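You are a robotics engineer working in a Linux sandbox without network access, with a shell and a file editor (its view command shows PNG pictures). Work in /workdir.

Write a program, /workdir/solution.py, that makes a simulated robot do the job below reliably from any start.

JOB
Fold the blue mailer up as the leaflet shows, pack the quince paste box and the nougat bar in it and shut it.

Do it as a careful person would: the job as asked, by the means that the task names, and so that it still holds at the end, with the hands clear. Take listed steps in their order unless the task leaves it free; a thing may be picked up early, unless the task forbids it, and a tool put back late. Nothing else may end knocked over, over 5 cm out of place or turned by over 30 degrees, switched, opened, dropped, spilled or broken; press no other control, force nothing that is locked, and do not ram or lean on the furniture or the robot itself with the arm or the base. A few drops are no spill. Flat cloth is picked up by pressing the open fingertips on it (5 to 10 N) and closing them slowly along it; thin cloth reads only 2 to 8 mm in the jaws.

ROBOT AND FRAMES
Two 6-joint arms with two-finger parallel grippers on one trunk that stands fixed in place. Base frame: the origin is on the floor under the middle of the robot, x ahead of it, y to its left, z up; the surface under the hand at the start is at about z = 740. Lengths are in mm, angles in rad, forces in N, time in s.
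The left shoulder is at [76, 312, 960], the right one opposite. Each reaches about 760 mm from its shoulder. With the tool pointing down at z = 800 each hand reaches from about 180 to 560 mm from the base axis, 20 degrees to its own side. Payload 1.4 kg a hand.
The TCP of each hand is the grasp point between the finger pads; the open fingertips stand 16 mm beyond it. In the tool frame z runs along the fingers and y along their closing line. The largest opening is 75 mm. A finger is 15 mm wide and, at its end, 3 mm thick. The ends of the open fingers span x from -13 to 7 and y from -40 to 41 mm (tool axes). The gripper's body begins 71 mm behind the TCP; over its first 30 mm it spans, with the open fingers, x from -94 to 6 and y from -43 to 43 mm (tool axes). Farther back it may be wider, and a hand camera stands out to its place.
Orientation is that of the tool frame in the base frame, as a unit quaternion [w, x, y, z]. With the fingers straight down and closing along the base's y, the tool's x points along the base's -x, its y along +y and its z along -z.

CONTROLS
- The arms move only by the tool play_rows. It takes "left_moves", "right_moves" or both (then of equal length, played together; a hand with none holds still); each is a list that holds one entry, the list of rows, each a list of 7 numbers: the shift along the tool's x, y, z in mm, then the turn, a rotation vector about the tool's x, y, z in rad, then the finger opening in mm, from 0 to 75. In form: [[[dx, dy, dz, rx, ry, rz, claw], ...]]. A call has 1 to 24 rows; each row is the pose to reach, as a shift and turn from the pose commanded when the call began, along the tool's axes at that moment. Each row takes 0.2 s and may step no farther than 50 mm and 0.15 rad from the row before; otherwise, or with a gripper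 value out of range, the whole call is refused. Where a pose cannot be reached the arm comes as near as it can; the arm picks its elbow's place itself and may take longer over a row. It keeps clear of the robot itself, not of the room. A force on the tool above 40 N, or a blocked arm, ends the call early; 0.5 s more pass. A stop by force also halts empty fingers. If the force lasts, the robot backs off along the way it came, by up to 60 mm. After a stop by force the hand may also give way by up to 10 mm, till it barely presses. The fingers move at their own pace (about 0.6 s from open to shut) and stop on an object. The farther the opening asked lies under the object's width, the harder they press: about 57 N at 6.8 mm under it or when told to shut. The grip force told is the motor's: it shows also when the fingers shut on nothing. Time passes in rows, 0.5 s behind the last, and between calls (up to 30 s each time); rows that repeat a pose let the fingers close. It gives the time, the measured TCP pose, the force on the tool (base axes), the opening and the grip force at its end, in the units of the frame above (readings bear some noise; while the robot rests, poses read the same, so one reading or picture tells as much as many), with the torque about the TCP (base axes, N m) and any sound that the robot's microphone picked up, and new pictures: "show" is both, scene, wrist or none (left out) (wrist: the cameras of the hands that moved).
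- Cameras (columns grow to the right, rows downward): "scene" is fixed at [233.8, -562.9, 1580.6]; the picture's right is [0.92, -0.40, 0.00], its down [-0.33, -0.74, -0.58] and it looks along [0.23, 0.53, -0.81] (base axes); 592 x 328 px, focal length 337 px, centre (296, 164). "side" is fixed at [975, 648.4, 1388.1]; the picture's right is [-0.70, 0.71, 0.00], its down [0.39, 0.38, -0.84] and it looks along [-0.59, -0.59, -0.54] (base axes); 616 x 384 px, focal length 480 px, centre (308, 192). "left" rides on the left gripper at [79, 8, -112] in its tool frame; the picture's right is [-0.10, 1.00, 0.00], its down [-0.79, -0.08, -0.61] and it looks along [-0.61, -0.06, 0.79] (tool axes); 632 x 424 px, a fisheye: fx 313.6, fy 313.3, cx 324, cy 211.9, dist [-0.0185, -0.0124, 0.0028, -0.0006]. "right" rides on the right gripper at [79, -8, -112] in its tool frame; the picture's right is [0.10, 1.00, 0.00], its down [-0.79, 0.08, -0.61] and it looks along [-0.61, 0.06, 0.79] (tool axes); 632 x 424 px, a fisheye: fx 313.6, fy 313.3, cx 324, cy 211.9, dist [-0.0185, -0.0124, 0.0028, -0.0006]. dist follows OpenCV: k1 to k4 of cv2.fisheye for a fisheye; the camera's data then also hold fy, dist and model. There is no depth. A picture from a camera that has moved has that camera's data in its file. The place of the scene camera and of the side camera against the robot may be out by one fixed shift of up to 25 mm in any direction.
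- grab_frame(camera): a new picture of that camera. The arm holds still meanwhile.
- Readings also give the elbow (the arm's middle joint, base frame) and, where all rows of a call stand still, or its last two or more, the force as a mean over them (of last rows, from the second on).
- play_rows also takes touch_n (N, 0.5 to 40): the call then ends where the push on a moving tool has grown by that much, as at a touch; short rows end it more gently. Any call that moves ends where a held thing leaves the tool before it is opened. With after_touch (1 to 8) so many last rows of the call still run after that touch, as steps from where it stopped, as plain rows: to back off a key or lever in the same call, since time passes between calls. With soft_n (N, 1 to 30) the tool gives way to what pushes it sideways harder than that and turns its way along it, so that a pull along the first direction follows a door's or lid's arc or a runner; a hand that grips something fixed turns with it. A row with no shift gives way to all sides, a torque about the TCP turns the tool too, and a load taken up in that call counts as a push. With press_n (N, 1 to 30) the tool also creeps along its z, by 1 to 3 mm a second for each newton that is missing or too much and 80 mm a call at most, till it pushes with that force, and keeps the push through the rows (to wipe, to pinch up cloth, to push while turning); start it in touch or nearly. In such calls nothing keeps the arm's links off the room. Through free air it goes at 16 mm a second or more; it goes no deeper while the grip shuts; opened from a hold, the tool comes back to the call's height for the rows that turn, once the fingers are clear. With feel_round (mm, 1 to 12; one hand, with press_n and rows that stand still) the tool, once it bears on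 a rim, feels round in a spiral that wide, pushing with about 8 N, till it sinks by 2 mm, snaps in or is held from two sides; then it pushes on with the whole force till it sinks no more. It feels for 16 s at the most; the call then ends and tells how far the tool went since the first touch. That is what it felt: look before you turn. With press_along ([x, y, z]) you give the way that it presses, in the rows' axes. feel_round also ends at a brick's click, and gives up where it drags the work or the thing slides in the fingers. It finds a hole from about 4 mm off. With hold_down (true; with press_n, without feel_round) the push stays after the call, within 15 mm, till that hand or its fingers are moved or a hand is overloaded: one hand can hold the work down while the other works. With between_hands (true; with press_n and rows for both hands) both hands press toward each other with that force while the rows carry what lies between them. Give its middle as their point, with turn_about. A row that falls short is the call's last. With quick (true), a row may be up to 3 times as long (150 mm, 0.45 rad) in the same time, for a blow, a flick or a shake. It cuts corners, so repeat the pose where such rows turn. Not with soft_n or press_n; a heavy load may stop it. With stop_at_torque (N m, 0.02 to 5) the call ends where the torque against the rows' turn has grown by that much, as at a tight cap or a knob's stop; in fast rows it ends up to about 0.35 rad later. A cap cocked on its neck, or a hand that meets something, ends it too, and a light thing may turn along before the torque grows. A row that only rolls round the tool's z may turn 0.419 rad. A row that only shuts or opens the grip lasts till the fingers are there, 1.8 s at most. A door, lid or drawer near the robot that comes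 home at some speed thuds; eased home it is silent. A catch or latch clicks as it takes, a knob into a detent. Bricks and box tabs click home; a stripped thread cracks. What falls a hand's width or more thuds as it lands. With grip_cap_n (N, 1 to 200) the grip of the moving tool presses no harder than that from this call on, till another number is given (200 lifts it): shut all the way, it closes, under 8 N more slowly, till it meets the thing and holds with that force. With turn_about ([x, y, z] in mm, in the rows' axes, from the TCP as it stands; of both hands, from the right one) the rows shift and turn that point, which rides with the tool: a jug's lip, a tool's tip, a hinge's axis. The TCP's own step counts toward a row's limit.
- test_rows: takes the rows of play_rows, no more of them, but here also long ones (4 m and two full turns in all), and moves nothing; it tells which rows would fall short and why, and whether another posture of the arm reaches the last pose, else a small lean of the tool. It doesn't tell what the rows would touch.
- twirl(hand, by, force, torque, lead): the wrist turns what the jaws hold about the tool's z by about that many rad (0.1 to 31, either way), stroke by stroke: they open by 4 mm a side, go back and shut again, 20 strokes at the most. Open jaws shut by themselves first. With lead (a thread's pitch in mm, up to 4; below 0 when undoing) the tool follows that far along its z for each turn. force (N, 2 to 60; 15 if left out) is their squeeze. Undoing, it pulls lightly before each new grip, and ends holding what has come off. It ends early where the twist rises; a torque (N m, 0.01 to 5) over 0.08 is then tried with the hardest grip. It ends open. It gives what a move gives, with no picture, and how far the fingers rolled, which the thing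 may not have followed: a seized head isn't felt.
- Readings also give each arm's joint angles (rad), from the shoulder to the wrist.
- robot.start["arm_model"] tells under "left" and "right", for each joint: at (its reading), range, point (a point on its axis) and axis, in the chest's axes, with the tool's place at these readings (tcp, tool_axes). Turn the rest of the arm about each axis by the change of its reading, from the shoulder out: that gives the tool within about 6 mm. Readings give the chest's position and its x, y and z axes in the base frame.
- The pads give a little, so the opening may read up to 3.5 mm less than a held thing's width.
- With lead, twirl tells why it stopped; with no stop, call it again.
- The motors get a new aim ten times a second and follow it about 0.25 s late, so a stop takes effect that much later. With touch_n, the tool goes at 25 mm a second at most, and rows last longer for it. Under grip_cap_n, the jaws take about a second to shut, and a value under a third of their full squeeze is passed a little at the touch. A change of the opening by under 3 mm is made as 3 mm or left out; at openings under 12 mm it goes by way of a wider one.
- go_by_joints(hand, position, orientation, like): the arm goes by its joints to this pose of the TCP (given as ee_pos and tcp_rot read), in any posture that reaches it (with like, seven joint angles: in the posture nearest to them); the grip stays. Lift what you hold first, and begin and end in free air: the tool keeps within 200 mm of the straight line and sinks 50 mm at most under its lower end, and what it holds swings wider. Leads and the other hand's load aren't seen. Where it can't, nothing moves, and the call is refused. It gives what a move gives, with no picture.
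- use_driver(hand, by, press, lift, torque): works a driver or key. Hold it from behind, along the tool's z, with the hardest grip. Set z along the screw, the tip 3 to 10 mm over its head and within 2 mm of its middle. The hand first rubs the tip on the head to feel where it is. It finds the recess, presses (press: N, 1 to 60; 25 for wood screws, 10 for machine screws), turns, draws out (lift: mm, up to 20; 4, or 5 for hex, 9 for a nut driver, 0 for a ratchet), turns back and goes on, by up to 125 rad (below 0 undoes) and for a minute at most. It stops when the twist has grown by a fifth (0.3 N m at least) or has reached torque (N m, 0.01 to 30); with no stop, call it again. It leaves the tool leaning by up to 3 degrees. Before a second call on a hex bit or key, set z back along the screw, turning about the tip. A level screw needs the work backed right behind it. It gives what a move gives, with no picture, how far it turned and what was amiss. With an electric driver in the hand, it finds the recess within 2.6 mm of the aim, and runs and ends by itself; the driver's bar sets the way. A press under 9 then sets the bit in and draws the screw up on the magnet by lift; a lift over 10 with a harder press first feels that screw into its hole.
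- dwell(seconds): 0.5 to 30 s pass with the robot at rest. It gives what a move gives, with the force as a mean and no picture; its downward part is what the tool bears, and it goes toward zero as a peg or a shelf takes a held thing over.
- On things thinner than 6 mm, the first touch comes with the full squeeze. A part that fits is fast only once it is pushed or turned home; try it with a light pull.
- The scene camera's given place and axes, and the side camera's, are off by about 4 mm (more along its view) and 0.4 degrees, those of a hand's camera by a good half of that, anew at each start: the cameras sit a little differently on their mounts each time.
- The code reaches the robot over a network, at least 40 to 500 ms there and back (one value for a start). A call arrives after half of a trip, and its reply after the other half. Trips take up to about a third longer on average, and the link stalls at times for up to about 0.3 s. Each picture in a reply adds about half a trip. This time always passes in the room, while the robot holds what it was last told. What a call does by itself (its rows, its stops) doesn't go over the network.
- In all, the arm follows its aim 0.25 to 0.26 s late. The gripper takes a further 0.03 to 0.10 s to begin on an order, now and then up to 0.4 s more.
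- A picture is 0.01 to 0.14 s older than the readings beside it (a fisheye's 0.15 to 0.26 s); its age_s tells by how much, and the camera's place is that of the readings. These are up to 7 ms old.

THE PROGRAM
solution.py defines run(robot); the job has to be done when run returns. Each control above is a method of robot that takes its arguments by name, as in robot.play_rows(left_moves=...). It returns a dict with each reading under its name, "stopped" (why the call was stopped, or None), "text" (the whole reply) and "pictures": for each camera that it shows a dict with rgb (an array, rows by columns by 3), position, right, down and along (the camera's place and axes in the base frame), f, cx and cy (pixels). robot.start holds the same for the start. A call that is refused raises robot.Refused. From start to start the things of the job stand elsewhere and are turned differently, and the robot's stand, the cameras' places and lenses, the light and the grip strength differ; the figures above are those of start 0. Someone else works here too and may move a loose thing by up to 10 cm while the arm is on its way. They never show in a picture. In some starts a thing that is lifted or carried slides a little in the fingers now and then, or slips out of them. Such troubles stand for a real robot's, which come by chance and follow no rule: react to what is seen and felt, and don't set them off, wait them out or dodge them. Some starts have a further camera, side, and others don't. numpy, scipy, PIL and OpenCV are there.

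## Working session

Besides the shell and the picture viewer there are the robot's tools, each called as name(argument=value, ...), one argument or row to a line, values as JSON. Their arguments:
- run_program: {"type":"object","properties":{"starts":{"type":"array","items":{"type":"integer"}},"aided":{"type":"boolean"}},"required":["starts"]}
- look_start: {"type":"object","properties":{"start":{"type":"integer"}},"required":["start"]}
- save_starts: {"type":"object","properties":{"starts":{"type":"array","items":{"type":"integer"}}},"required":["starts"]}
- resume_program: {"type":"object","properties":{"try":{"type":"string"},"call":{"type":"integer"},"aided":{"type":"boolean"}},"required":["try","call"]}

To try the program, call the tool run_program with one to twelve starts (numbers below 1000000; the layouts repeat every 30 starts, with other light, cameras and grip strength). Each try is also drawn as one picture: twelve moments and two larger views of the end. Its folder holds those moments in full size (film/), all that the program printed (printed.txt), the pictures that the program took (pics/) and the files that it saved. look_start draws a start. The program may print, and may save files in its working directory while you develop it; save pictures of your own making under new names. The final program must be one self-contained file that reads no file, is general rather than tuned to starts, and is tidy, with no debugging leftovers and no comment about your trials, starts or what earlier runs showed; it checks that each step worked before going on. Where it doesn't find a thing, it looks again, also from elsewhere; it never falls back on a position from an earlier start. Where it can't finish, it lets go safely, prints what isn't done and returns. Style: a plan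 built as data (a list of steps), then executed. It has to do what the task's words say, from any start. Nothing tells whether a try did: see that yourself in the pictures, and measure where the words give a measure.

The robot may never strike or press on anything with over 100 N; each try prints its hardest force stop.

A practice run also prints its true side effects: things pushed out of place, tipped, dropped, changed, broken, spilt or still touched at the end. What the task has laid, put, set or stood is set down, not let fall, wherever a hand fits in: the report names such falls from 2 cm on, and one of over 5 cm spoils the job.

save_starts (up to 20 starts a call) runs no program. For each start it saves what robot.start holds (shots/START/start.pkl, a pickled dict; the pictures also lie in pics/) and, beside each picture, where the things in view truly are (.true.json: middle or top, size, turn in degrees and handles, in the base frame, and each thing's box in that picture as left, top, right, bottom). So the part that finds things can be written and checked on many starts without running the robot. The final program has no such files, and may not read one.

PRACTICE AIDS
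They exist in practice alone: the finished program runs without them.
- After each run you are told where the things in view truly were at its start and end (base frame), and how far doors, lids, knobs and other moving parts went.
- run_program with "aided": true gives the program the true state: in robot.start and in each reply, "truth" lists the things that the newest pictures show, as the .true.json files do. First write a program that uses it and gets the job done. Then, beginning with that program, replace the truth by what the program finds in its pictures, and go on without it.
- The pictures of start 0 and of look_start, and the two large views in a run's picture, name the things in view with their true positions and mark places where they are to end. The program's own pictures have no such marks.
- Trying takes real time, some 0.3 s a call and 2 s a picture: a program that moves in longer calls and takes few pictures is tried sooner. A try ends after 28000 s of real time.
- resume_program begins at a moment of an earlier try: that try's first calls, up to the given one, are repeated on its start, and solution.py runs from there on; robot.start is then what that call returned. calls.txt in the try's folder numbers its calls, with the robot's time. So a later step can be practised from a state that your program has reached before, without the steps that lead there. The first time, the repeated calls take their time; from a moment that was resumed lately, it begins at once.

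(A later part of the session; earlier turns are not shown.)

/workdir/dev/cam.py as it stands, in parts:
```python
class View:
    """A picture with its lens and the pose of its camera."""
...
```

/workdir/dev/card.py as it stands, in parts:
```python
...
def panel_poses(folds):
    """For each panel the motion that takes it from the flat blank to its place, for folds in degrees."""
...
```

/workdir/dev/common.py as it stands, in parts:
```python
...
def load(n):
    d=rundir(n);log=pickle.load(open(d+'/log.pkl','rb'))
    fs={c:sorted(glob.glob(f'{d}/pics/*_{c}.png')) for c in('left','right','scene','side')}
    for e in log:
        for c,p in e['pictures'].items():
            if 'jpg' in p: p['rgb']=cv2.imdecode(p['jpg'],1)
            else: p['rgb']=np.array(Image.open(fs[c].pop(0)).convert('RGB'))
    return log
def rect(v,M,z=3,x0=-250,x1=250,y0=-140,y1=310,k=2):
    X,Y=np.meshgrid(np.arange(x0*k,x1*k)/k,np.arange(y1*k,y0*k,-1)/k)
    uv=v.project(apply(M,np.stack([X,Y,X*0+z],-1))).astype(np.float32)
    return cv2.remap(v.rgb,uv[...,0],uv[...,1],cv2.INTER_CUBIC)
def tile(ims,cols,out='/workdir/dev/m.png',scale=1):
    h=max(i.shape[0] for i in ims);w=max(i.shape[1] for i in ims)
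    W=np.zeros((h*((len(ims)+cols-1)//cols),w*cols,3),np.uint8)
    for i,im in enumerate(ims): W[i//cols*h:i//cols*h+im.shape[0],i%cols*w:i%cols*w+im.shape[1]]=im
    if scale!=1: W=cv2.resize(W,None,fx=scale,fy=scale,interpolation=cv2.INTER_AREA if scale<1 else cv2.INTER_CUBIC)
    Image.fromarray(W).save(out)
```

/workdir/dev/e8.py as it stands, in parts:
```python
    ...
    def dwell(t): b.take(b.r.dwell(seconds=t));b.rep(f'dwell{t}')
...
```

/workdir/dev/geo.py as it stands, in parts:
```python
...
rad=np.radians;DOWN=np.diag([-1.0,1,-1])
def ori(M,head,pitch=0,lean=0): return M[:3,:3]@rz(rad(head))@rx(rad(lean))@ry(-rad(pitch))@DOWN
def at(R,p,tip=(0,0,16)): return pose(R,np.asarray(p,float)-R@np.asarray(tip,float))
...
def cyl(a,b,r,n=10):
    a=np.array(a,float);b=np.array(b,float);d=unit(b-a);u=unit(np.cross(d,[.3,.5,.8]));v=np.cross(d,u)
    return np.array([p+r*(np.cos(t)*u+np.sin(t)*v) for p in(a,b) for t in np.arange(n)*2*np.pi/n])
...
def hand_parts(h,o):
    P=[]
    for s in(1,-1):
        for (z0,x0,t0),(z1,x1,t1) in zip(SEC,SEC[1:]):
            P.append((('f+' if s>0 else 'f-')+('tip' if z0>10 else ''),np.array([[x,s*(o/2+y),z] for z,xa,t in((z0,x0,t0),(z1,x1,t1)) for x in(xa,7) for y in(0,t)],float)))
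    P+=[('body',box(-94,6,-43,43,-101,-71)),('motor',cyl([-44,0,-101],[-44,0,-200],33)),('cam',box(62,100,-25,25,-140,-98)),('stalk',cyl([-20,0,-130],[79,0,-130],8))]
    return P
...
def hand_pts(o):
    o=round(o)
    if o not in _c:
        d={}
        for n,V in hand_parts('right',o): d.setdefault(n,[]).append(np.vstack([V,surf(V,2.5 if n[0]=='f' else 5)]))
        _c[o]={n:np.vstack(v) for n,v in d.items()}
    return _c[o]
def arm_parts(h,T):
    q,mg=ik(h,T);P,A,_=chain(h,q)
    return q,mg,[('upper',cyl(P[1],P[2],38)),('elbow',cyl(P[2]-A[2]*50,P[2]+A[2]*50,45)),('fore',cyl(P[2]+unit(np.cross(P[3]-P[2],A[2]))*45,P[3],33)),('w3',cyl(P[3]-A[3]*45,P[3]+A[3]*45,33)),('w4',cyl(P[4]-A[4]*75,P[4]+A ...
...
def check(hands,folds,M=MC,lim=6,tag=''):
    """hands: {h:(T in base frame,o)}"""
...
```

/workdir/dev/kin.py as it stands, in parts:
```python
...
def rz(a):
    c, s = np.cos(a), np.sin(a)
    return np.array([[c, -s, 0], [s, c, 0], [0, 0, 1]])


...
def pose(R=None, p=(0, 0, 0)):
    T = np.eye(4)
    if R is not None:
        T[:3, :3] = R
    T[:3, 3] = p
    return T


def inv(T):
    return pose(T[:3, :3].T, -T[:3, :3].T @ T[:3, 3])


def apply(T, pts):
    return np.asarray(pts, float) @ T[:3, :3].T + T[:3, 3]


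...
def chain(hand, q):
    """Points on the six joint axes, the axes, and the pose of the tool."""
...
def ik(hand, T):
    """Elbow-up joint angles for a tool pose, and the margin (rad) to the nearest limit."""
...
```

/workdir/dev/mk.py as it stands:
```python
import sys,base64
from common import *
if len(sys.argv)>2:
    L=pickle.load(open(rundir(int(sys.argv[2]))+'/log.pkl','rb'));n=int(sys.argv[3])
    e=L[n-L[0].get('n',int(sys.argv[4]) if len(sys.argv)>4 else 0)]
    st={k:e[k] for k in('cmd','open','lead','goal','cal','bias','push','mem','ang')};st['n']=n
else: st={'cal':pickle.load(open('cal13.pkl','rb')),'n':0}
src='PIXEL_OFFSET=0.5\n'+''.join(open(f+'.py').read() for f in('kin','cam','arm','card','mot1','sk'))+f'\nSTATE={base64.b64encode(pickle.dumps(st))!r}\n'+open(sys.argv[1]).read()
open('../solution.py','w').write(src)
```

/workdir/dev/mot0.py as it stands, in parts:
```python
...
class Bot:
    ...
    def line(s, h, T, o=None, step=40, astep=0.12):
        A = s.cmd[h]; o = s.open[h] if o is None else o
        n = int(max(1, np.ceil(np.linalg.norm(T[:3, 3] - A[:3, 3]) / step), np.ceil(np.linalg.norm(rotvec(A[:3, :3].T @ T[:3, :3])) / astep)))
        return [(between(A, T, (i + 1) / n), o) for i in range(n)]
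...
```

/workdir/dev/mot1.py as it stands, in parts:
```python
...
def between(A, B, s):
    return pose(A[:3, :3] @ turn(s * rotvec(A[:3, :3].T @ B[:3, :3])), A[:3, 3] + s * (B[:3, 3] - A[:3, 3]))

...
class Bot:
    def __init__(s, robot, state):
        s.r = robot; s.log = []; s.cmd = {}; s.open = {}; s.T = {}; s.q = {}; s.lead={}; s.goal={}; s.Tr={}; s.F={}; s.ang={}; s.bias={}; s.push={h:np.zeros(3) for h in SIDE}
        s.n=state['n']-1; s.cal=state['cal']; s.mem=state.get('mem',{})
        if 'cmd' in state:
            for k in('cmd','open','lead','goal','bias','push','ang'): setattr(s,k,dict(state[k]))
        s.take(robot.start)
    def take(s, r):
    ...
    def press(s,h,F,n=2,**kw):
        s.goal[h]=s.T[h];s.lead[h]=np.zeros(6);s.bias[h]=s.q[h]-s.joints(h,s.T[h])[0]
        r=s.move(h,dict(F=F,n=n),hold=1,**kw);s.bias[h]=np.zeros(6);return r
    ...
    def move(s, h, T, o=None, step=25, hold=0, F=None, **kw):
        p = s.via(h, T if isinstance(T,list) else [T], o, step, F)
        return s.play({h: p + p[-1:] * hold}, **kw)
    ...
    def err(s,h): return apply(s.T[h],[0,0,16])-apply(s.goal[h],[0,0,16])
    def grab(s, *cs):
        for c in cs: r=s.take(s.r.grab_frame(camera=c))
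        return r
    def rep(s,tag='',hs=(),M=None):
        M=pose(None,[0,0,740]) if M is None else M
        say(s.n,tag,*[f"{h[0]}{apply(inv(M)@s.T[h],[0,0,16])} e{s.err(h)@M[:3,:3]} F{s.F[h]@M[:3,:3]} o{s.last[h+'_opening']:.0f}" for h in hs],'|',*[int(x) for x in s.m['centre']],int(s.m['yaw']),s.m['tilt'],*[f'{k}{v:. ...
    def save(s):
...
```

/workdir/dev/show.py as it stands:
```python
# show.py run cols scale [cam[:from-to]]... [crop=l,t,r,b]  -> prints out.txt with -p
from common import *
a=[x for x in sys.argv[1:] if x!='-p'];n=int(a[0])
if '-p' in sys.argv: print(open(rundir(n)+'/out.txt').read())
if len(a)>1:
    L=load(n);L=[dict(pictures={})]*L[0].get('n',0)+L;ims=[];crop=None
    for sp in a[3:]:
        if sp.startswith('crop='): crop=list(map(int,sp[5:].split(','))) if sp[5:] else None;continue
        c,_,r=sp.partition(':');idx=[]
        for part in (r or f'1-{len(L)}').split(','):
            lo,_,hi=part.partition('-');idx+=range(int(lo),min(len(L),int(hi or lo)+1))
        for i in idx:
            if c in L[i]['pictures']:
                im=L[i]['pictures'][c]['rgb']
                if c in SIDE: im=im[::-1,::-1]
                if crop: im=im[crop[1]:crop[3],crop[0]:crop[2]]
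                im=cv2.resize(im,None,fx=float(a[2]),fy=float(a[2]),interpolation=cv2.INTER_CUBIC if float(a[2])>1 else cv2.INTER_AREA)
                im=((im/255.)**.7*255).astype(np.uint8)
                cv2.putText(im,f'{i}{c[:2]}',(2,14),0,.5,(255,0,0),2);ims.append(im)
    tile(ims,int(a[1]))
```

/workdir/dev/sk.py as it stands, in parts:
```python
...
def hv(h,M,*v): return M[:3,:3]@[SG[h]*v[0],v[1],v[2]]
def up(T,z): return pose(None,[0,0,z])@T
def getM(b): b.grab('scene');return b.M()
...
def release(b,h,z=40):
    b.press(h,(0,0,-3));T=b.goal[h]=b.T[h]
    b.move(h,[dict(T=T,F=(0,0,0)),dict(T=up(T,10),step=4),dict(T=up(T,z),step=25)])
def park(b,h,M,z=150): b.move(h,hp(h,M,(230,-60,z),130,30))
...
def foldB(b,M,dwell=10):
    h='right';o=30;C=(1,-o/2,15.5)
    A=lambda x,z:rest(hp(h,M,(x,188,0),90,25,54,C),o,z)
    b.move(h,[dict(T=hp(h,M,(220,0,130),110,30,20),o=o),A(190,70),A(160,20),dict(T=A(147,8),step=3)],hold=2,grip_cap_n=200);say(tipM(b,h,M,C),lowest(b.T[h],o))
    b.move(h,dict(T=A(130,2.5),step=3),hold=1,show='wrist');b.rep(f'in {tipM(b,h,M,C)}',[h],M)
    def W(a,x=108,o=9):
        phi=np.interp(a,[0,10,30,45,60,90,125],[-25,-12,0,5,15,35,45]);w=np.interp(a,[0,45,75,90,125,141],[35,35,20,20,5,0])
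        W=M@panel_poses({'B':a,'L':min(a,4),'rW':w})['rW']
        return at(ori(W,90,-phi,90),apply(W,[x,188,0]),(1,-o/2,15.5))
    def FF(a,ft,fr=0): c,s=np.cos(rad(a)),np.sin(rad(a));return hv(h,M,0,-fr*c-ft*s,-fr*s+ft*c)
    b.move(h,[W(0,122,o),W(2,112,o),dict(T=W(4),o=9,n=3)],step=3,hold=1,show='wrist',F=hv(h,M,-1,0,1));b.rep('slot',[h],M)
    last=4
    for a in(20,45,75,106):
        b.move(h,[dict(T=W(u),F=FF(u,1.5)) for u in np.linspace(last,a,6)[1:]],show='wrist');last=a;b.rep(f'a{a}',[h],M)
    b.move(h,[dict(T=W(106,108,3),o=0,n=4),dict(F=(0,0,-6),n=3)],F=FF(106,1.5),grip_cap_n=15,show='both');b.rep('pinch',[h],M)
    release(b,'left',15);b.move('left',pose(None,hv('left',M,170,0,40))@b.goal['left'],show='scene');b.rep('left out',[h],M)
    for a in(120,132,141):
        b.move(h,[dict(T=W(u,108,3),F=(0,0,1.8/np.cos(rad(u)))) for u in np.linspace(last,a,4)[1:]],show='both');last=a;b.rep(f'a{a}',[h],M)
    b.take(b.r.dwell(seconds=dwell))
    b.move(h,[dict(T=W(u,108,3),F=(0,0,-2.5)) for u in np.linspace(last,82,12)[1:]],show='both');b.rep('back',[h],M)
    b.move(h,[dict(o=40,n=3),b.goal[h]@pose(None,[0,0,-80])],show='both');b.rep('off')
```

```bash
cd /workdir/dev && cat e9.py; cat ../runs/016_start13/out.txt | head -12; python3 - <<'E'
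import json
d=json.load(open('/workdir/shots/13/pics/'+[f for f in __import__('os').listdir('/workdir/shots/13/pics') if 'scene.true' in f][0]))
d=d if isinstance(d,list) else d.get('things',d)
print([t['name'] for t in d if not t['name'].startswith('blue mailer ')])
E
```

```text
def exp(b):
    M=M13;h='right';I=pose()
    P=lambda *p:apply(M,p);V=lambda *p:M[:3,:3]@p
    TIP=(7,0,15.5)
    RH={'right':ori(I,75,35),'left':ori(I,-75,35)};S={'right':1,'left':-1}
    tips=lambda:np.array([apply(b.T[k],TIP) for k in SIDE])
    cur=[M]
    def drag(x,y,a,f,mu):
        b.grab('scene');G=apply(inv(b.M()),tips())
        N=pose(rz(rad(a)),[x,y,740]);paths={}
        n=int(max(abs(rotvec(cur[0][:3,:3].T@N[:3,:3])[2])*110,np.linalg.norm(N[:3,3]-cur[0][:3,3]))/6)+1
        for k in SIDE:
            pts=np.array([apply(between(cur[0],N,u),[S[k]*110,0,3]) for u in np.linspace(0,1,n+1)])
            paths[k]=b.via(k,[dict(F=(0,0,-f))]+[dict(T=at(RH[k],p,TIP),F=unit(p-q)*mu*f+(0,0,-f)) for p,q in zip(pts[1:],pts)])
        b.play(paths,show='scene');cur[0]=N
        say('slip',(apply(inv(b.M()),tips())-G).ravel())
        b.rep(f'drag {x} {y} {a} f{f}',SIDE)
    drag(400,-37,-93,8,.45);drag(400,-37,-53,8,.45);drag(400,-37,-93,14,.45);drag(420,-10,-90,14,.45)
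    b.play({k:b.via(k,[dict(T=b.T[k],n=3),pose(None,[0,0,30])@b.T[k],pose(None,[0,150*SIDE[k],100])@b.T[k]]) for k in SIDE},show='scene');b.rep('up')
    def pry(head,p,out,width,pitch=35,cap=10,N=18,top=45):
        nonlocal M
        b.grab('scene');M=b.M()
        s=np.sign(np.cross([np.cos(rad(head)),np.sin(rad(head)),0],out)[2])*-1   # +1: edge on the right of head
        R=ori(M,head,pitch,s*1.8);o=min(75,width+14);mid=np.array(p,float)+np.array(out)*(width/2-1)
        b.move(h,[dict(T=at(R,P(*mid)+[0,0,90],TIP),o=o),at(R,P(*mid)+[0,0,15],TIP),dict(T=at(R,P(*mid)+[0,0,7],TIP),step=3)],hold=2,grip_cap_n=200);b.settle(h)
        b.move(h,[dict(T=at(R,P(*mid)+[0,0,1.5],TIP),step=2),dict(F=(0,0,-N),n=4)],hold=1,show='wrist');b.rep(f'down {apply(b.T[h],[[7,-39,15.5],[7,39,15.5]])[:,2]-740}',[h],M)
        b.move(h,dict(F=(0,0,-N),o=0),F=(0,0,-N),hold=8,grip_cap_n=cap,show='wrist');b.rep('shut',[h],M)
        w=b.last[h+'_opening'];C=(7,s*w/2,15.5);c=apply(b.T[h],C)
        for a in(7,14,21,30,top):
            b.move(h,at(ori(M,head,pitch,-s*a),c,C),F=(0,0,-N),step=4,show='wrist');b.rep(f'a{a} {b.last[h+"_finger_force"]}',[h],M)
        b.move(h,[dict(T=b.goal[h],F=(0,0,0),o=75,n=4),pose(None,[0,0,90])@b.goal[h]],grip_cap_n=200,show='scene');b.rep('done',[h],M)
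    pry(180,(40,-59,0),(0,-1,0),62.5)
    pry(90,(161.3,0,0),(1,0,0),67.3)
3 press l[444.7  67.3   6. ] e[-2.6  0.2 -0.6] F[0.  0.6 6.8] o0 r[ 432.6 -142.5    7.2] e[-2.6 -1.6  0.6] F[-0.2 -1.5  7.3] o0 | 440 -37 741 -93 0
4 drag 400 -20 -93 est [403.9 -20.6 740.4] -92.9 l[408.4  84.4   6.4] e[ 1.1  0.4 -0.2] F[ 1.9 -1.   3.1] o0 r[ 397.3 -127.     7.5] e[ 1.5 -3.   0.9] F[ 1.8 -1.3  3.2] o0 | 412 -23 741 -93 0
5 drag 400 -20 -50 est [401.9 -16.9 740.3] -50.3 l[330.   61.6   6.4] e[-0.8  3.1 -0.2] F[2.  1.1 2.3] o0 r[ 473.9 -100.     7.5] e[ 1.6 -1.5  0.9] F[-2.8 -2.5  4.6] o0 | 423 -10 741 -67 0
6 drag 420 -10 -90 est [421.3 -11.1 740.3] -87.9 l[416.2  91.9   6.4] e[-5.3 -2.3 -0.2] F[-2.9  0.4  5.3] o0 r[ 424.3 -115.9    7.4] e[ 2.8 -1.7  0.8] F[ 2.8 -1.3  2.5] o0 | 441 -15 741 -93 0
7 up | 441 -15 742 -93 0
12 down [3.1 0. ] r[ 38.6 -88.4   1.1] e[-1.4  0.9 -0.4] F[-0.8 -1.4 16. ] o75 | 441 -15 741 -93 0
13 shut r[ 38.7 -88.1   1.1] e[-1.3  1.2 -0.4] F[-0.9 -2.1 16.2] o70 | 439 -15 741 -93 0
14 a10 r[ 37.9 -86.7   7.7] e[-0.6  0.8 -0.8] F[ 1.4 -5.1 14.3] o70 | 439 -15 741 -93 0 F12
15 a25 r[ 36.2 -75.   12.9] e[-2.4  9.8 -4.3] F[ 0.8 -2.  13. ] o48 | 439 -15 742 -93 0 F3.8
LIMIT right [ 32.8  91.2  13.8 118.1  65.9 -59.5]
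RuntimeError: 16 right row 3 (row 3: joint 4 at its end (1 is at the shoulder); short by 3.0 mm and 0.052 rad) [312, 350, 348, 282, 269, 229]
['blue mailer', 'quince paste box', 'nougat bar']
```

```bash
cd /workdir/dev && cat > t1.py <<'E'
from common import *
ims=[]
for s in range(30):
    st=pickle.load(open(f'../shots/{s}/start.pkl','rb'))
    v=View(st['pictures']['scene'])
    M=pose(rz(-np.pi/2),[0,0,740])
    im=rect(v,M,0,-600,600,100,1000,.25).copy()
    for x in(300,500,700,900): cv2.line(im,(0,int((1000-x)/4)),(300,int((1000-x)/4)),(255,0,0),1)
    cv2.line(im,(150,0),(150,300),(255,0,0),1);cv2.putText(im,str(s),(2,14),0,.5,(255,255,255),2)
    ims.append(im)
tile(ims,6)
E
python3 t1.py
```

```text
(no output)
```

View /workdir/dev/m.png

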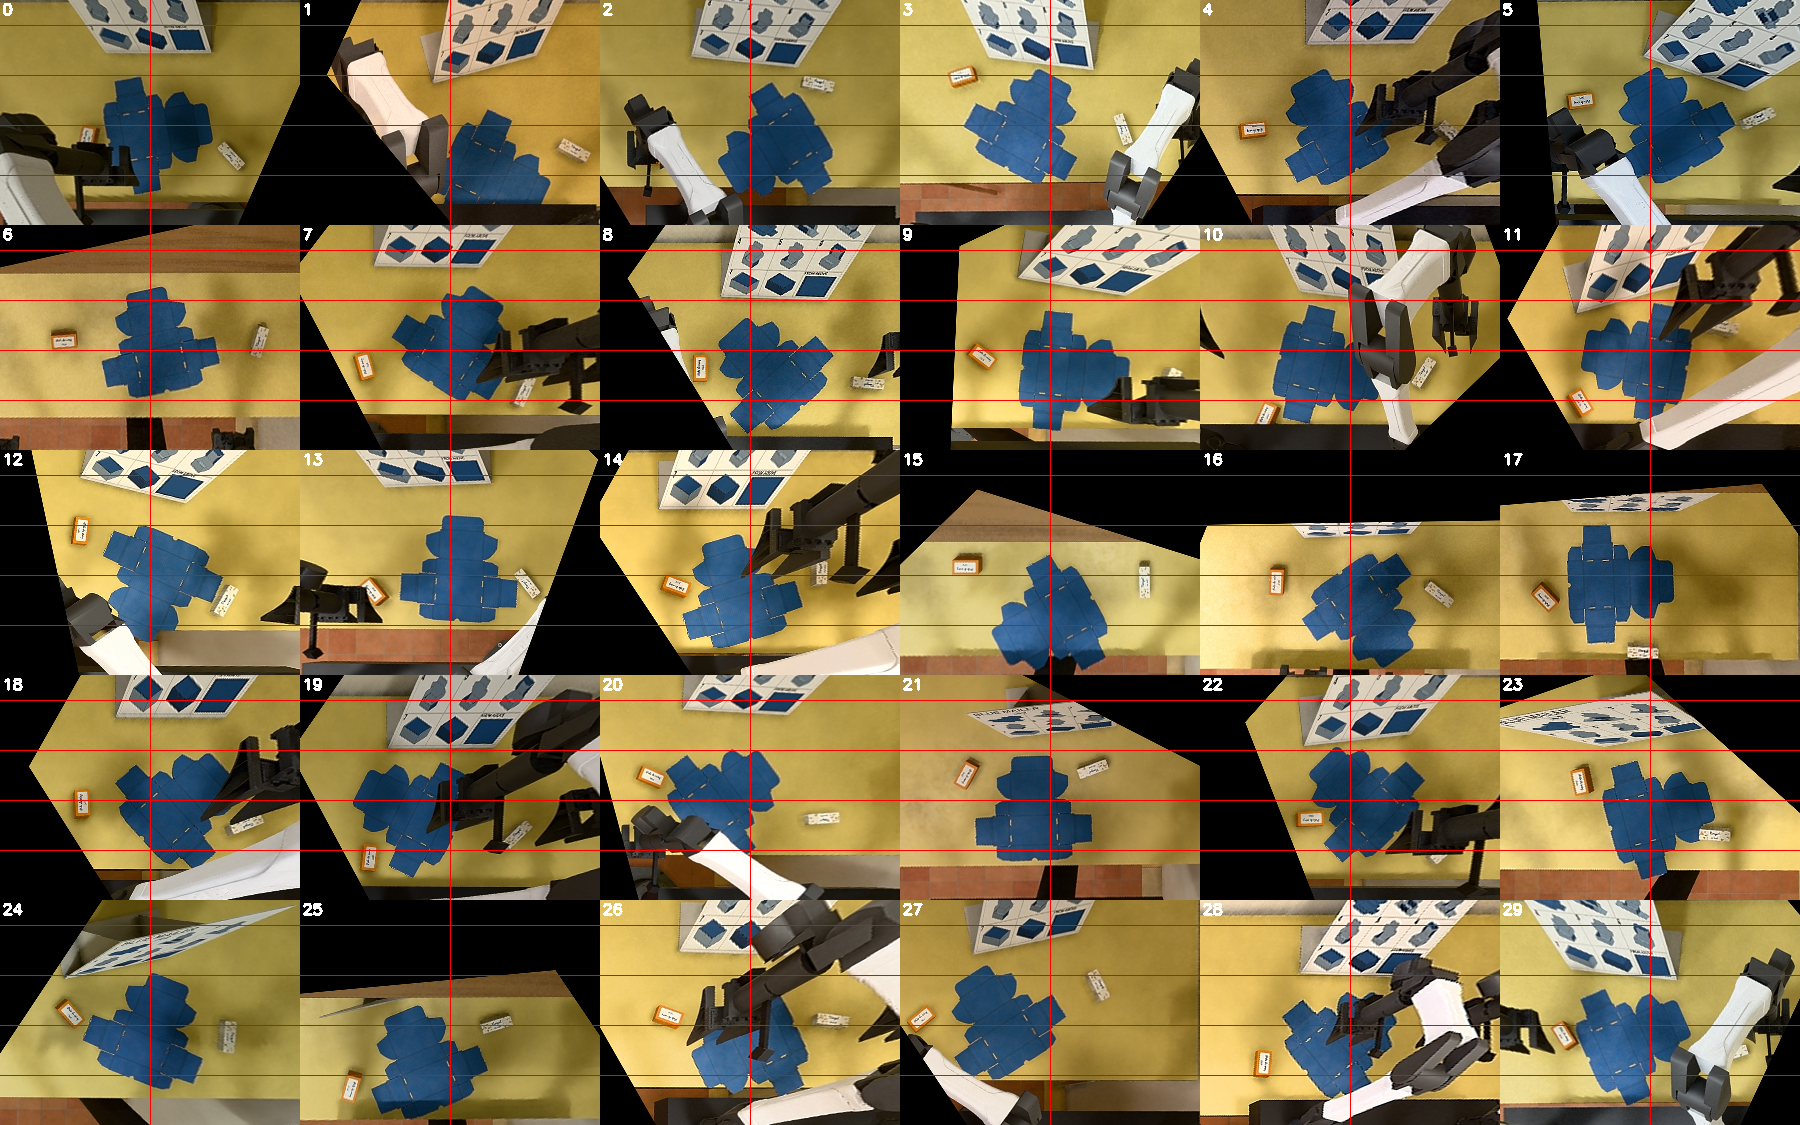

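```bash
cd /workdir/dev
cat > g3.py <<'E'
from geo import *
SG={'right':1,'left':-1}
def hp(h,M,p,head,pitch=0,lean=0,tip=(7,0,15.5)):
    s=SG[h];return at(ori(M,90+s*(head-90),pitch,s*lean),apply(M,[s*p[0],p[1],p[2]]),(tip[0],s*tip[1],tip[2]))
def W(h,M,a,pitch,r=35,x=40): return hp(h,M,(x,-59-r*np.cos(rad(a)),1.5+r*np.sin(rad(a))),180,pitch,a-90,(1,0,15.5))
if __name__=='__main__':
  for yaw in(-90,-105,-120,-135,-150):
   for cx,cy in((400,0),(400,60)):
    M=pose(rz(rad(yaw)),[cx,cy,740])
    print(yaw,cx,cy,*[f'p{p}:'+str([int(np.degrees(ik('right',W('right',M,a,p))[1])) for a in(35,90,125,146)]) for p in(0,15,30)])
  M=pose(rz(rad(-130)),[400,0,740])
  for a in(35,90,146): check({'right':(W('right',M,a,15),3)},{'F':a},M,lim=1)
  for yaw in(-105,-120,-135):
    M=pose(rz(rad(yaw)),[400,30,740]);print(yaw)
    for a in(0,20,45,75,106,141):
      out=[]
      for w in(35,20,5):
        r=[]
        for phi in range(-40,61,10):
          Wg=M@panel_poses({'B':a,'L':min(a,4),'rW':w})['rW']
          T=at(ori(Wg,90,-phi,90),apply(Wg,[108 if a else 122,188,1.5]),(1,0,15.5));q,mg=ik('right',T)
          h=hand_pts(8);z=min(apply(T,h[k])[:,2].min() for k in('cam','body','motor'))-740
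          P=chain('right',q)[0][3:5];d=np.linalg.norm(np.maximum(0,np.maximum([-80,-400,800]-P,P-[160,400,860])),axis=1).min()
          if mg>rad(12) and z>20+min(a,15) and d>70: r.append(phi)
        out.append(f'w{w}:{r[:1]+r[-1:]}')
      print(a,*out)
E
python3 g3.py
```

```text
-90 400 0 p0:[37, 41, -20, -41] p15:[28, 57, 3, -30] p30:[11, 55, 19, -26]
-90 400 60 p0:[35, 33, -26, -59] p15:[43, 52, -11, -43] p30:[25, 65, 19, -24]
-105 400 0 p0:[33, 39, -4, -30] p15:[36, 60, 20, -22] p30:[30, 51, 43, 8]
-105 400 60 p0:[32, 30, -17, -45] p15:[35, 54, 16, -23] p30:[42, 63, 43, 11]
-120 400 0 p0:[29, 36, 11, -21] p15:[31, 60, 38, 11] p30:[33, 51, 44, 27]
-120 400 60 p0:[6, 26, -6, -26] p15:[31, 54, 37, 12] p30:[32, 64, 46, 27]
-135 400 0 p0:[-15, 33, 27, 8] p15:[28, 59, 51, 30] p30:[28, 55, 50, 29]
-135 400 60 p0:[-35, 21, 22, 3] p15:[-7, 51, 52, 30] p30:[27, 69, 54, 32]
-150 400 0 p0:[-37, 30, 44, 32] p15:[-14, 55, 55, 32] p30:[24, 61, 49, 38]
-150 400 60 p0:[-67, 15, 41, 32] p15:[-43, 46, 57, 35] p30:[-15, 72, 58, 44]
 R q[73, 60, 81, 47, 146, 19] m32 f+tip/F:X29 f+/F:X14 f-tip/F:X28 f-/F:X14 motor/PLATFORM:0 cam/PLATFORM:0 stalk/PLATFORM:0 w4/PLATFORM:0
 R q[49, 36, 101, 28, 90, -1] m60 f+tip/F:X29 f+/F:X14 f-tip/F:0 f-/F:X1
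 R q[25, 63, 75, 54, 33, -24] m31 f+tip/F:X29 f+/F:X14 f-tip/F:X26 f-/F:X12
-105
0 w35:[-30, 10] w20:[] w5:[]
20 w35:[-10, 20] w20:[10, 20] w5:[]
45 w35:[-10, 50] w20:[0, 40] w5:[20, 30]
75 w35:[10, 60] w20:[10, 60] w5:[10, 60]
106 w35:[30, 60] w20:[30, 60] w5:[20, 60]
141 w35:[] w20:[] w5:[]
-120
0 w35:[-30, 10] w20:[] w5:[]
20 w35:[-10, 40] w20:[10, 40] w5:[]
45 w35:[0, 60] w20:[0, 60] w5:[20, 50]
75 w35:[10, 60] w20:[10, 60] w5:[10, 60]
106 w35:[30, 60] w20:[30, 60] w5:[30, 60]
141 w35:[] w20:[] w5:[]
-135
0 w35:[-20, 10] w20:[] w5:[]
20 w35:[-10, 60] w20:[10, 60] w5:[40, 50]
45 w35:[0, 60] w20:[10, 60] w5:[20, 60]
75 w35:[10, 60] w20:[20, 60] w5:[20, 60]
106 w35:[30, 60] w20:[20, 60] w5:[30, 60]
141 w35:[] w20:[] w5:[]
```

```bash
cd /workdir/dev && cat >> geo.py <<'E'
SG={'right':1,'left':-1}
def hp(h,M,p,head,pitch=0,lean=0,tip=(7,0,15.5)):
    s=SG[h];return at(ori(M,90+s*(head-90),pitch,s*lean),apply(M,[s*p[0],p[1],p[2]]),(tip[0],s*tip[1],tip[2]))
HB=np.vstack([V for n,V in hand_parts('right',8) if n[0]!='f']+[cyl([-44,0,-150],[-44,0,-151],33)])
def score(h,T):
    """joint margin deg, table clearance, platform clearance"""
    q,mg,ap=arm_parts(h,T);p=np.vstack([apply(T,HB),ap[3][1],ap[4][1]])
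    return int(np.degrees(mg)),int(p[:,2].min()-740),int(np.linalg.norm(np.maximum(0,np.maximum([-80,-400,800]-p,p-[160,400,860])),axis=1).min())
def sc1(h,T): a,b,c=score(h,T);return min(a,b/1.2,c/1.5)
E
cat > g4.py <<'E'
from geo import *
def best(M,a,ws,y=188):
    r=[]
    for w in ws:
        Wg=M@panel_poses({'B':a,'L':min(a,4),'rW':w})['rW']
        for phi in range(-35,71,10):
            T=at(ori(Wg,90,-phi,90),apply(Wg,[108 if a else 122,y,1.5]),(1,0,15.5))
            if a==0: T=pose(None,M[:3,:3]@[25,0,-15])@T
            r.append((int(sc1('right',T)),w,phi))
    return max(r)
for yaw in(-75,-90,-105):
  for cy in(-40,20,80):
    print(yaw,cy,*[f'| {cx} {best(M,0,[35])} {best(M,143,[20,5,-10,-25])}' for cx in(380,410,440) for M in[pose(rz(rad(yaw)),[cx,cy,740])]])
E
python3 g4.py
```

```text
-75 -40 | 380 (12, 35, -25) (13, 5, 35) | 410 (5, 35, -35) (16, 5, 35) | 440 (5, 35, -35) (20, 5, 45)
-75 20 | 380 (12, 35, -25) (14, -25, 65) | 410 (5, 35, -35) (17, -10, 55) | 440 (5, 35, -35) (22, -10, 65)
-75 80 | 380 (12, 35, -25) (23, -25, 65) | 410 (5, 35, -35) (25, -10, 65) | 440 (5, 35, -35) (30, -10, 65)
-90 -40 | 380 (15, 35, -15) (8, -10, 25) | 410 (15, 35, -15) (12, -25, 45) | 440 (12, 35, -25) (16, -25, 55)
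-90 20 | 380 (16, 35, -5) (15, -25, 65) | 410 (15, 35, -15) (19, -10, 15) | 440 (12, 35, -25) (24, -25, 65)
-90 80 | 380 (16, 35, -5) (22, -25, 25) | 410 (15, 35, -15) (31, -25, 65) | 440 (12, 35, -25) (35, -25, 65)
-105 -40 | 380 (16, 35, -5) (8, -10, 65) | 410 (16, 35, -5) (15, -25, 65) | 440 (16, 35, -5) (19, -25, 65)
-105 20 | 380 (16, 35, -5) (13, -25, 5) | 410 (16, 35, -5) (26, -25, 65) | 440 (16, 35, -5) (31, -25, 65)
-105 80 | 380 (16, 35, -5) (21, -25, -5) | 410 (16, 35, -5) (26, -25, 65) | 440 (16, 35, -5) (37, -25, 55)
```

```bash
cd /workdir/dev && python3 - <<'E'
s=open('sk.py').read()
s=s.replace("phi=np.interp(a,[0,10,30,45,60,90,125],[-25,-12,0,5,15,35,45]);w=np.interp(a,[0,45,75,90,125,141],[35,35,20,20,5,0])","phi=np.interp(a,[0,10,30,45,60,90,125],[-15,-8,3,10,20,35,45]);w=np.interp(a,[0,45,75,90,125,141],[35,35,20,15,0,-10])")
s=s.replace("90,25,54,C)","90,15,54,C)")
s=s.replace("release(b,'left',15);b.move('left',pose(None,hv('left',M,170,0,40))@b.goal['left'],show='scene')","letgo(b,'left');b.move('left',pose(None,hv('left',M,170,0,40))@b.goal['left'],show='scene')")
s+='''
def onF(h,M,a,pitch=15,r=35,x=40): return hp(h,M,(x,-59-r*np.cos(rad(a)),1.5+r*np.sin(rad(a))),180,pitch,a-90,(1,0,15.5))
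def gripF(b,h,M,a,pitch=15,x=40):
    b.move(h,[dict(T=up(onF(h,M,a,pitch,90,x),30),o=30),onF(h,M,a,pitch,80,x),dict(T=onF(h,M,a,pitch,35,x),step=8)],hold=1,grip_cap_n=200)
    b.move(h,dict(o=0,n=4),show='wrist');b.rep('gripF',[h],M)
def swingF(b,h,M,a0,a1,pitch=15,N=4,x=40):
    b.move(h,[onF(h,M,a,pitch,35,x) for a in np.linspace(a0,a1,int(abs(a1-a0)/5)+2)],F=(0,0,-N),hold=1,show='both');b.rep(f'swing {a1}',[h],M)
def carry(b,h,M,x,y,yaw):
    N=pose(rz(rad(yaw)),[x,y,740]);G=inv(M)@b.goal[h]
    b.move(h,[between(M,N,u)@G for u in np.linspace(0,1,12)],step=10,hold=1,show='scene');b.rep('carry',[h],N);return N
def letgo(b,h,o=30,back=50):
    T=b.goal[h];b.move(h,[dict(T=T,F=(0,0,0),n=2),dict(o=o,n=3),dict(T=T@pose(None,[0,0,-back]),step=10)],F=b.push[h])
'''
open('sk.py','w').write(s)
E
cat > e13.py <<'E'
def exp(b):
    h='left';release(b,h,80);M=getM(b);park(b,'right',M)
    gripF(b,h,M,65);swingF(b,h,M,65,90)
    M=carry(b,h,M,420,-30,-55)
    for top,t in((146,1),(146,30),(152,30)):
        swingF(b,h,M,90,top,25);b.take(b.r.dwell(seconds=t));swingF(b,h,M,top,85,25)
        b.move(h,dict(o=35,n=4),show='both');b.rep('free');b.take(b.r.dwell(seconds=30));b.grab('scene');b.rep('later')
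        b.move(h,dict(o=0,n=4))
    swingF(b,h,M,85,88,35)
    M=carry(b,h,M,410,50,-100);b.press(h,(0,0,-12));b.rep('hold',[h],M)
    foldB(b,getM(b),30)
E
python3 mk.py e13.py 22 67
```

```text
(no output)
```

resume_program(
  try="022_start13",
  call=67,
  aided=true,
)

```text
start 13: the program ran to its end; ended at 462 s after 51 calls; force stops 0; side effects: none; picture: runs/023_start13/film.png
truly, at the start (base frame, mm): blue mailer middle [440.0, -37.0, 741.0], turned -93.0 degrees; quince paste box middle [431.0, 290.0, 749.0], turned 40.0 degrees; blue mailer inside top [444.0, -37.0, 743.0], turned -93.0 degrees; nougat bar middle [467.0, -312.0, 748.0], turned 39.0 degrees; blue mailer left front ear middle [357.0, 89.0, 741.0], turned to -0.0 degrees (shut 90.0, open 0.0); blue mailer left wall top middle [449.0, 128.0, 741.0], turned to 0.0 degrees (shut 90.0, open 0.0); blue mailer left outer wall middle [447.0, 93.0, 741.0], turned to -0.0 degrees (shut 90.0, open 0.0); blue mailer left inner wall middle [451.0, 162.0, 741.0], turned to 0.0 degrees (shut 90.0, open 0.0); blue mailer front wall middle [350.0, -32.0, 741.0], turned to 0.0 degrees (shut 90.0, open 0.0); blue mailer left back ear middle [535.0, 79.0, 741.0], turned to 0.0 degrees (shut 90.0, open 0.0); blue mailer right front ear middle [344.0, -153.0, 741.0], turned to -0.0 degrees (shut 90.0, open 0.0); blue mailer back wall middle [530.0, -42.0, 741.0], turned to -0.0 degrees (shut 90.0, open 0.0); blue mailer right outer wall middle [433.0, -167.0, 741.0], turned to -0.0 degrees (shut 90.0, open 0.0); blue mailer left lid wing middle [626.0, 63.0, 741.0], turned to 0.0 degrees (shut 90.0, open 0.0); blue mailer right inner wall middle [429.0, -236.0, 741.0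], turned to 0.0 degrees (shut 90.0, open 0.0); blue mailer right wall top middle [431.0, -201.0, 741.0], turned to 0.0 degrees (shut 90.0, open 0.0)
truly, at the end (base frame, mm): blue mailer middle [407.0, 42.0, 742.0], turned -100.0 degrees; quince paste box middle [431.0, 296.0, 749.0], turned 38.0 degrees; blue mailer inside top [411.0, 42.0, 743.0], turned -100.0 degrees; nougat bar middle [467.0, -312.0, 748.0], turned 39.0 degrees; blue mailer left inner wall middle [441.0, 235.0, 759.0], turned to 22.3 degrees (shut 90.0, open 0.0); blue mailer left wall top middle [436.0, 205.0, 745.0], turned to 1.5 degrees (shut 90.0, open 0.0); blue mailer left front ear middle [361.0, 172.0, 772.0], turned to -17.5 degrees (shut 90.0, open 0.0); blue mailer right inner wall middle [373.0, -153.0, 750.0], turned to 16.0 degrees (shut 90.0, open 0.0); blue mailer left outer wall middle [430.0, 170.0, 744.0], turned to 2.5 degrees (shut 90.0, open 0.0); blue mailer right wall top middle [379.0, -120.0, 742.0], turned to -0.9 degrees (shut 90.0, open 0.0); blue mailer right outer wall middle [385.0, -86.0, 742.0], turned to 0.5 degrees (shut 90.0, open 0.0); blue mailer right back ear middle [475.0, -92.0, 742.0], turned to 0.6 degrees (shut 90.0, open 0.0); blue mailer right front ear middle [322.0, -65.0, 771.0], turned to -13.0 degrees (shut 90.0, open 0.0); blue mailer left back ear middle [516.0, 146.0, 743.0], turned to 0.8 degrees (shut 90.0, open 0.0); blue mailer right lid wing middle [566.0, -97.0, 747.0], turned to 14.3 degrees (shut 90.0, open 0.0); blue mailer front wall middle [348.0, 53.0, 773.0], turned to 88.2 degrees (shut 90.0, open 0.0)
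truly, parts that move: blue mailer left front ear turns from 90 (shut) to 0 (open) degrees: -0 at the start, -35.8 to -0 on the way, -17.5 at the end; blue mailer left wall top turns from 90 (shut) to 0 (open) degrees: 0 at the start, 0 to 3.8 on the way, 1.5 at the end; blue mailer left outer wall turns from 90 (shut) to 0 (open) degrees: -0 at the start, -0 to 8.6 on the way, 2.5 at the end; blue mailer left inner wall turns from 90 (shut) to 0 (open) degrees: 0 at the start, 0 to 26 on the way, 22.3 at the end; blue mailer front wall turns from 90 (shut) to 0 (open) degrees: 0 at the start, 0 to 148.3 on the way, 88.2 at the end; blue mailer left back ear turns from 90 (shut) to 0 (open) degrees: 0 at the start, 0 to 6.2 on the way, 0.8 at the end; blue mailer right front ear turns from 90 (shut) to 0 (open) degrees: -0 at the start, -27.8 to -0 on the way, -13 at the end; blue mailer back wall turns from 90 (shut) to 0 (open) degrees: -0 at the start, -0.5 to 3.8 on the way, -0.5 at the end
```

```bash
cd /workdir/dev && python3 show.py -1 4 0.6 scene -p | sed 's/lT0.8 lI20//; s/rI19 rT0.[89]//'
```

```text
73 gripF l[-42.4 -72.4  30.3] e[-3.5  1.3 -2.8] F[-0.7 -0.5  1.1] o2 | 444 -18 742 -83 0  F65  rW10
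74 swing 90 l[-39.5 -58.2  32.4] e[-0.6  0.8 -3.8] F[ 0.1 -1.4  3.2] o2 | 447 -19 742 -82 0  F89  rW10
75 carry l[-37.  -57.1  35.7] e[ 1.9  1.9 -0.6] F[-1.9  0.1  0.4] o2 | 425 -34 744 -56 1 lT0.8 lO0.3 lI20 F88 lbe0.5 B0.7  rW10
76 swing 146 l[-39.5 -24.3  22.9] e[-0.6  5.8  1.8] F[-2.4 -0.6  7.9] o2 | 429 -21 743 -51 2 lfe-7 lT1.2 lO0.3 lI20 F141 lbe1.3 rfe-7 B1.8 lW1.4  rW10
78 swing 85 l[-48.9 -66.8  34.1] e[-10.   -4.7  -2.3] F[ 1.9 -0.2  3.7] o2 | 411 -27 744 -55 1 lfe-2.2 lT1.2 lO1.3 lI20 F86 lbe1.4 rfe-2.2 lW1.4  rW10
79 free | 411 -27 742 -55 0 lfe-2.2 lT1.2 lO0.6 lI20 F83 lbe1.3 rfe-2.2 lW1.4 rI18 rT0.7 rW10
81 later | 411 -27 742 -55 0 lfe-2.2 lT1.2 lO0.6 lI20 F83 lbe1.3 rfe-2.2 lW1.4 rI18 rT0.7 rW10
83 swing 146 l[-36.7 -25.9  22.8] e[2.2 4.1 1.8] F[-1.  -1.5  6.6] o2 | 427 -25 743 -54 2 lfe-8 lT1.2 lO0.3 lI20 F142 lbe1.3 rfe-8 B1.8 lW1.4 rI18 rT0.7 rW10
85 swing 85 l[-43.4 -62.5  33.1] e[-4.5 -0.4 -3.2] F[2.6 0.  4.4] o2 | 416 -26 742 -55 0 lfe-6 lT1.2 lO0.3 lI20 F85 lbe1.3 rfe-6 lW1.4 rI18 rT0.7 rW10
86 free | 416 -26 742 -55 0 lfe-6 lT1.2 lO0.3 lI20 F85 lbe1.3 rfe-6 lW1.4 rI18 rT0.7 rW10
88 later | 416 -26 742 -55 0 lfe-6 lT1.2 lO0.3 lI20 F85 lbe1.3 rfe-6 lW1.4 rI18 rT0.7 rW10
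90 swing 152 l[-34.5 -23.1  22.8] e[4.4 5.  4.9] F[-0.8 -1.4  7. ] o2 | 435 -29 746 -53 4 lfe-15 lT1.2 lO0.9 lI20 F144 lbe1.3 rfe-15 B3.8 lW1.3 rI18 rT0.7 rW10
92 swing 85 l[-47.  -64.4  29.2] e[-8.1 -2.4 -7.1] F[1.7 0.2 2. ] o2 | 416 -30 742 -55 0 lfe-14 lT1.2 lO0.7 lI20 F86 lbe1.3 rfe-14 lW1.3 rI18 rT0.6 rW10
93 free | 416 -30 742 -55 0 lfe-14 lT1.2 lO0.7 lI20 F86 lbe1.3 rfe-14 lW1.3 rI18 rT0.6 rW10
95 later | 416 -30 742 -55 0 lfe-14 lT1.2 lO0.7 lI20 F86 lbe1.3 rfe-14 lW1.3 rI18 rT0.6 rW10
97 swing 88 l[-52.3 -61.8  34.3] e[-13.4  -1.6  -2.4] F[-1.9 -0.8  7.2] o2 | 416 -29 755 -55 7 lfe-14 lT1.2 lO7 lI20 F90 lbe4.5 rfe-14 lW1.3 rI18 rT0.6 rW10
99 carry l[-32.4 -56.8  42.2] e[6.4 3.5 5.6] F[ 1.5 -1.9  4.4] o2 | 410 32 767 -100 12 lfe-33 lT3.8 lO9 lI26 F88 lbe4.8 rfe-14 lW1.3 rI18 rT0.6 rW10
100 hold l[-34.5 -57.9  39.6] e[-2.1 -1.2 -2.6] F[3.6 1.3 9.1] o2 | 409 33 764 -101 11 lfe-34 lT3.8 lO8 lI26 F88 lbe4.6 rfe-14 lW1.3 rI18 rT0.6 rW10
[147.7 186.3  16.7] 13.285617421252255
104 in [132.3 187.5  10.3] r[123.3 188.5  22.3] e[ 2.3 -0.6  4.5] F[ 1.3 -2.8  1.7] o30 | 409 35 761 -101 10 lfe-36 lT3.8 lO8 lI26 F88 lbe4.4 rfe-14 lW1.3 rI18 rT0.6 rW13
105 slot r[102.2 184.6  35. ] e[-0.1 -1.7  5.6] F[-0.9  2.3 -1.5] o9 | 410 43 758 -100 8 lfe-36 lT3.6 lO7 lI26 F91 lbe1.4 rfe-14 B0.3 lW1.3 rI18 rT0.6 rW20
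106 a20 r[103.3 174.2  69.8] e[1.2 0.5 6.5] F[-0.2  3.  -0.8] o9 | 409 44 766 -100 13 lfe-36 lT2.4 lO7 lI23 F98 lbe1.4 rfe-14 B1.2 lW1.3 rI18 rT0.6 L0.5 rW20
107 a45 r[ 99.6 124.5 109.4] e[ -2.3 -12.2   3.6] F[ 0.4  0.9 -0.7] o10 | 408 44 753 -100 7 lfe-29 lT3.1 lO8 lI24 F88 lbe6 rfe-14 B-0.3 rO-1.8 lW1.3 rI16 rT-0.6 L0.5 rW14
108 a75 r[103.7  65.4 129.7] e[ -1.2 -13.1   0. ] F[-0.9  0.9 -0.9] o10 | 408 44 753 -100 6 lfe-29 lT3.1 lO8 lI24 F89 lbe6 rfe-14 B-0.3 rO-1.8 lW1.3 rI16 rT-0.6 L0.5 rW14
109 a106 r[109.2  -3.7 114.1] e[  2.8 -17.1  -8.4] F[-0.7  2.4 -0.8] o10 | 408 44 753 -100 6 lfe-29 lT3.1 lO8 lI24 F89 lbe4.5 rfe-14 B-0.3 rO-1.8 lW1.3 rI16 rT-0.6 L0.5 rW14
110 pinch r[121.1  -6.3  96. ] e[ 14.4 -22.6 -27.5] F[ 0.1 -0.2  0.5] o0 | 408 44 753 -100 6 lfe-29 lT3.1 lO8 lI24 F89 lbe4.5 rfe-14 B-0.3 rO-1.8 lW1.3 rI16 rT-0.6 L0.5 rW14
112 left out r[121.2  -6.3  95.9] e[ 14.4 -22.5 -27.6] F[-0.1 -0.7  0.7] o0 | 407 42 742 -100 0 lfe-18 lT1.5 lO2.5 lI22 F88 lbe0.8 rfe-13 B-0.5 rO0.5 lW1.3 rI16 rT-0.9 L0.5 rbe0.6 rW14
113 a120 r[122.9 -29.7  85.7] e[ 16.  -19.5 -25. ] F[-0.5  0.6  0.2] o0 | 407 42 742 -100 0 lfe-18 lT1.5 lO2.5 lI22 F88 lbe0.8 rfe-13 B-0.5 rO0.5 lW1.3 rI16 rT-0.9 L0.5 rbe0.6 rW14
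114 a132 r[122.8 -49.3  65.8] e[ 16.  -19.5 -29.7] F[-0.1 -0.   1.3] o0 | 407 42 742 -100 0 lfe-18 lT1.5 lO2.5 lI22 F88 lbe0.8 rfe-13 B-0.5 rO0.5 lW1.3 rI16 rT-0.9 L0.5 rbe0.6 rW14
115 a141 r[121.3 -57.9  54.9] e[ 14.6 -15.6 -27.1] F[-0.3 -0.4  0.8] o0 | 407 42 742 -100 0 lfe-18 lT1.5 lO2.5 lI22 F88 lbe0.8 rfe-13 B-0.5 rO0.5 lW1.3 rI16 rT-0.9 L0.5 rbe0.6 rW14
117 back r[115.   61.2 116.5] e[  8.9  -5.1 -14.3] F[-0.6 -1.8  0.8] o0 | 407 42 742 -100 0 lfe-18 lT1.5 lO2.5 lI22 F88 lbe0.8 rfe-13 B-0.5 rO0.5 lW1.3 rI16 rT-0.9 L0.5 rbe0.6 rW14
118 off | 407 42 742 -100 0 lfe-18 lT1.5 lO2.5 lI22 F88 lbe0.8 rfe-13 B-0.5 rO0.5 lW1.3 rI16 rT-0.9 L0.5 rbe0.6 rW14
```

```bash
cd /workdir/dev
cat > e13.py <<'E'
def exp(b):
    h='left';M=getM(b)
    b.move(h,[onF(h,M,85,25),dict(o=0,n=4)])
    swingF(b,h,M,85,88,25)
    M=carry(b,h,M,410,40,-100);b.press(h,(0,0,-12));b.rep('hold',[h],M)
    foldB(b,getM(b),30)
E
python3 - <<'E'
s=open('mot1.py').read()
s=s.replace("for k,v in s.ang.items() if abs(v)>.25])","for k,v in s.ang.items() if abs(v-s.told.get(k,0))>1.5])\n        s.told.update({k:v for k,v in s.ang.items() if abs(v-s.told.get(k,0))>1.5})")
s=s.replace("s.r = robot;","s.r = robot; s.told={};").replace("f'{k}{v:.0f}' if abs(v)>5 else f'{k}{v:.1f}'","f'{k}{v:.0f}'")
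s=s.replace("""f"{h[0]}{apply(inv(M)@s.T[h],[0,0,16])} e{s.err(h)@M[:3,:3]} F{s.F[h]@M[:3,:3]} o""","""f"{h[0]}{fm(apply(inv(M)@s.T[h],[0,0,16]))} e{fm(s.err(h)@M[:3,:3])} F{fm(s.F[h]@M[:3,:3])} o""")
s=s.replace("OUT=[]\n","OUT=[]\ndef fm(v): return '('+','.join(str(int(round(x))) for x in v)+')'\n")
open('mot1.py','w').write(s)
E
python3 mk.py e13.py 23 81
```

```text
(no output)
```

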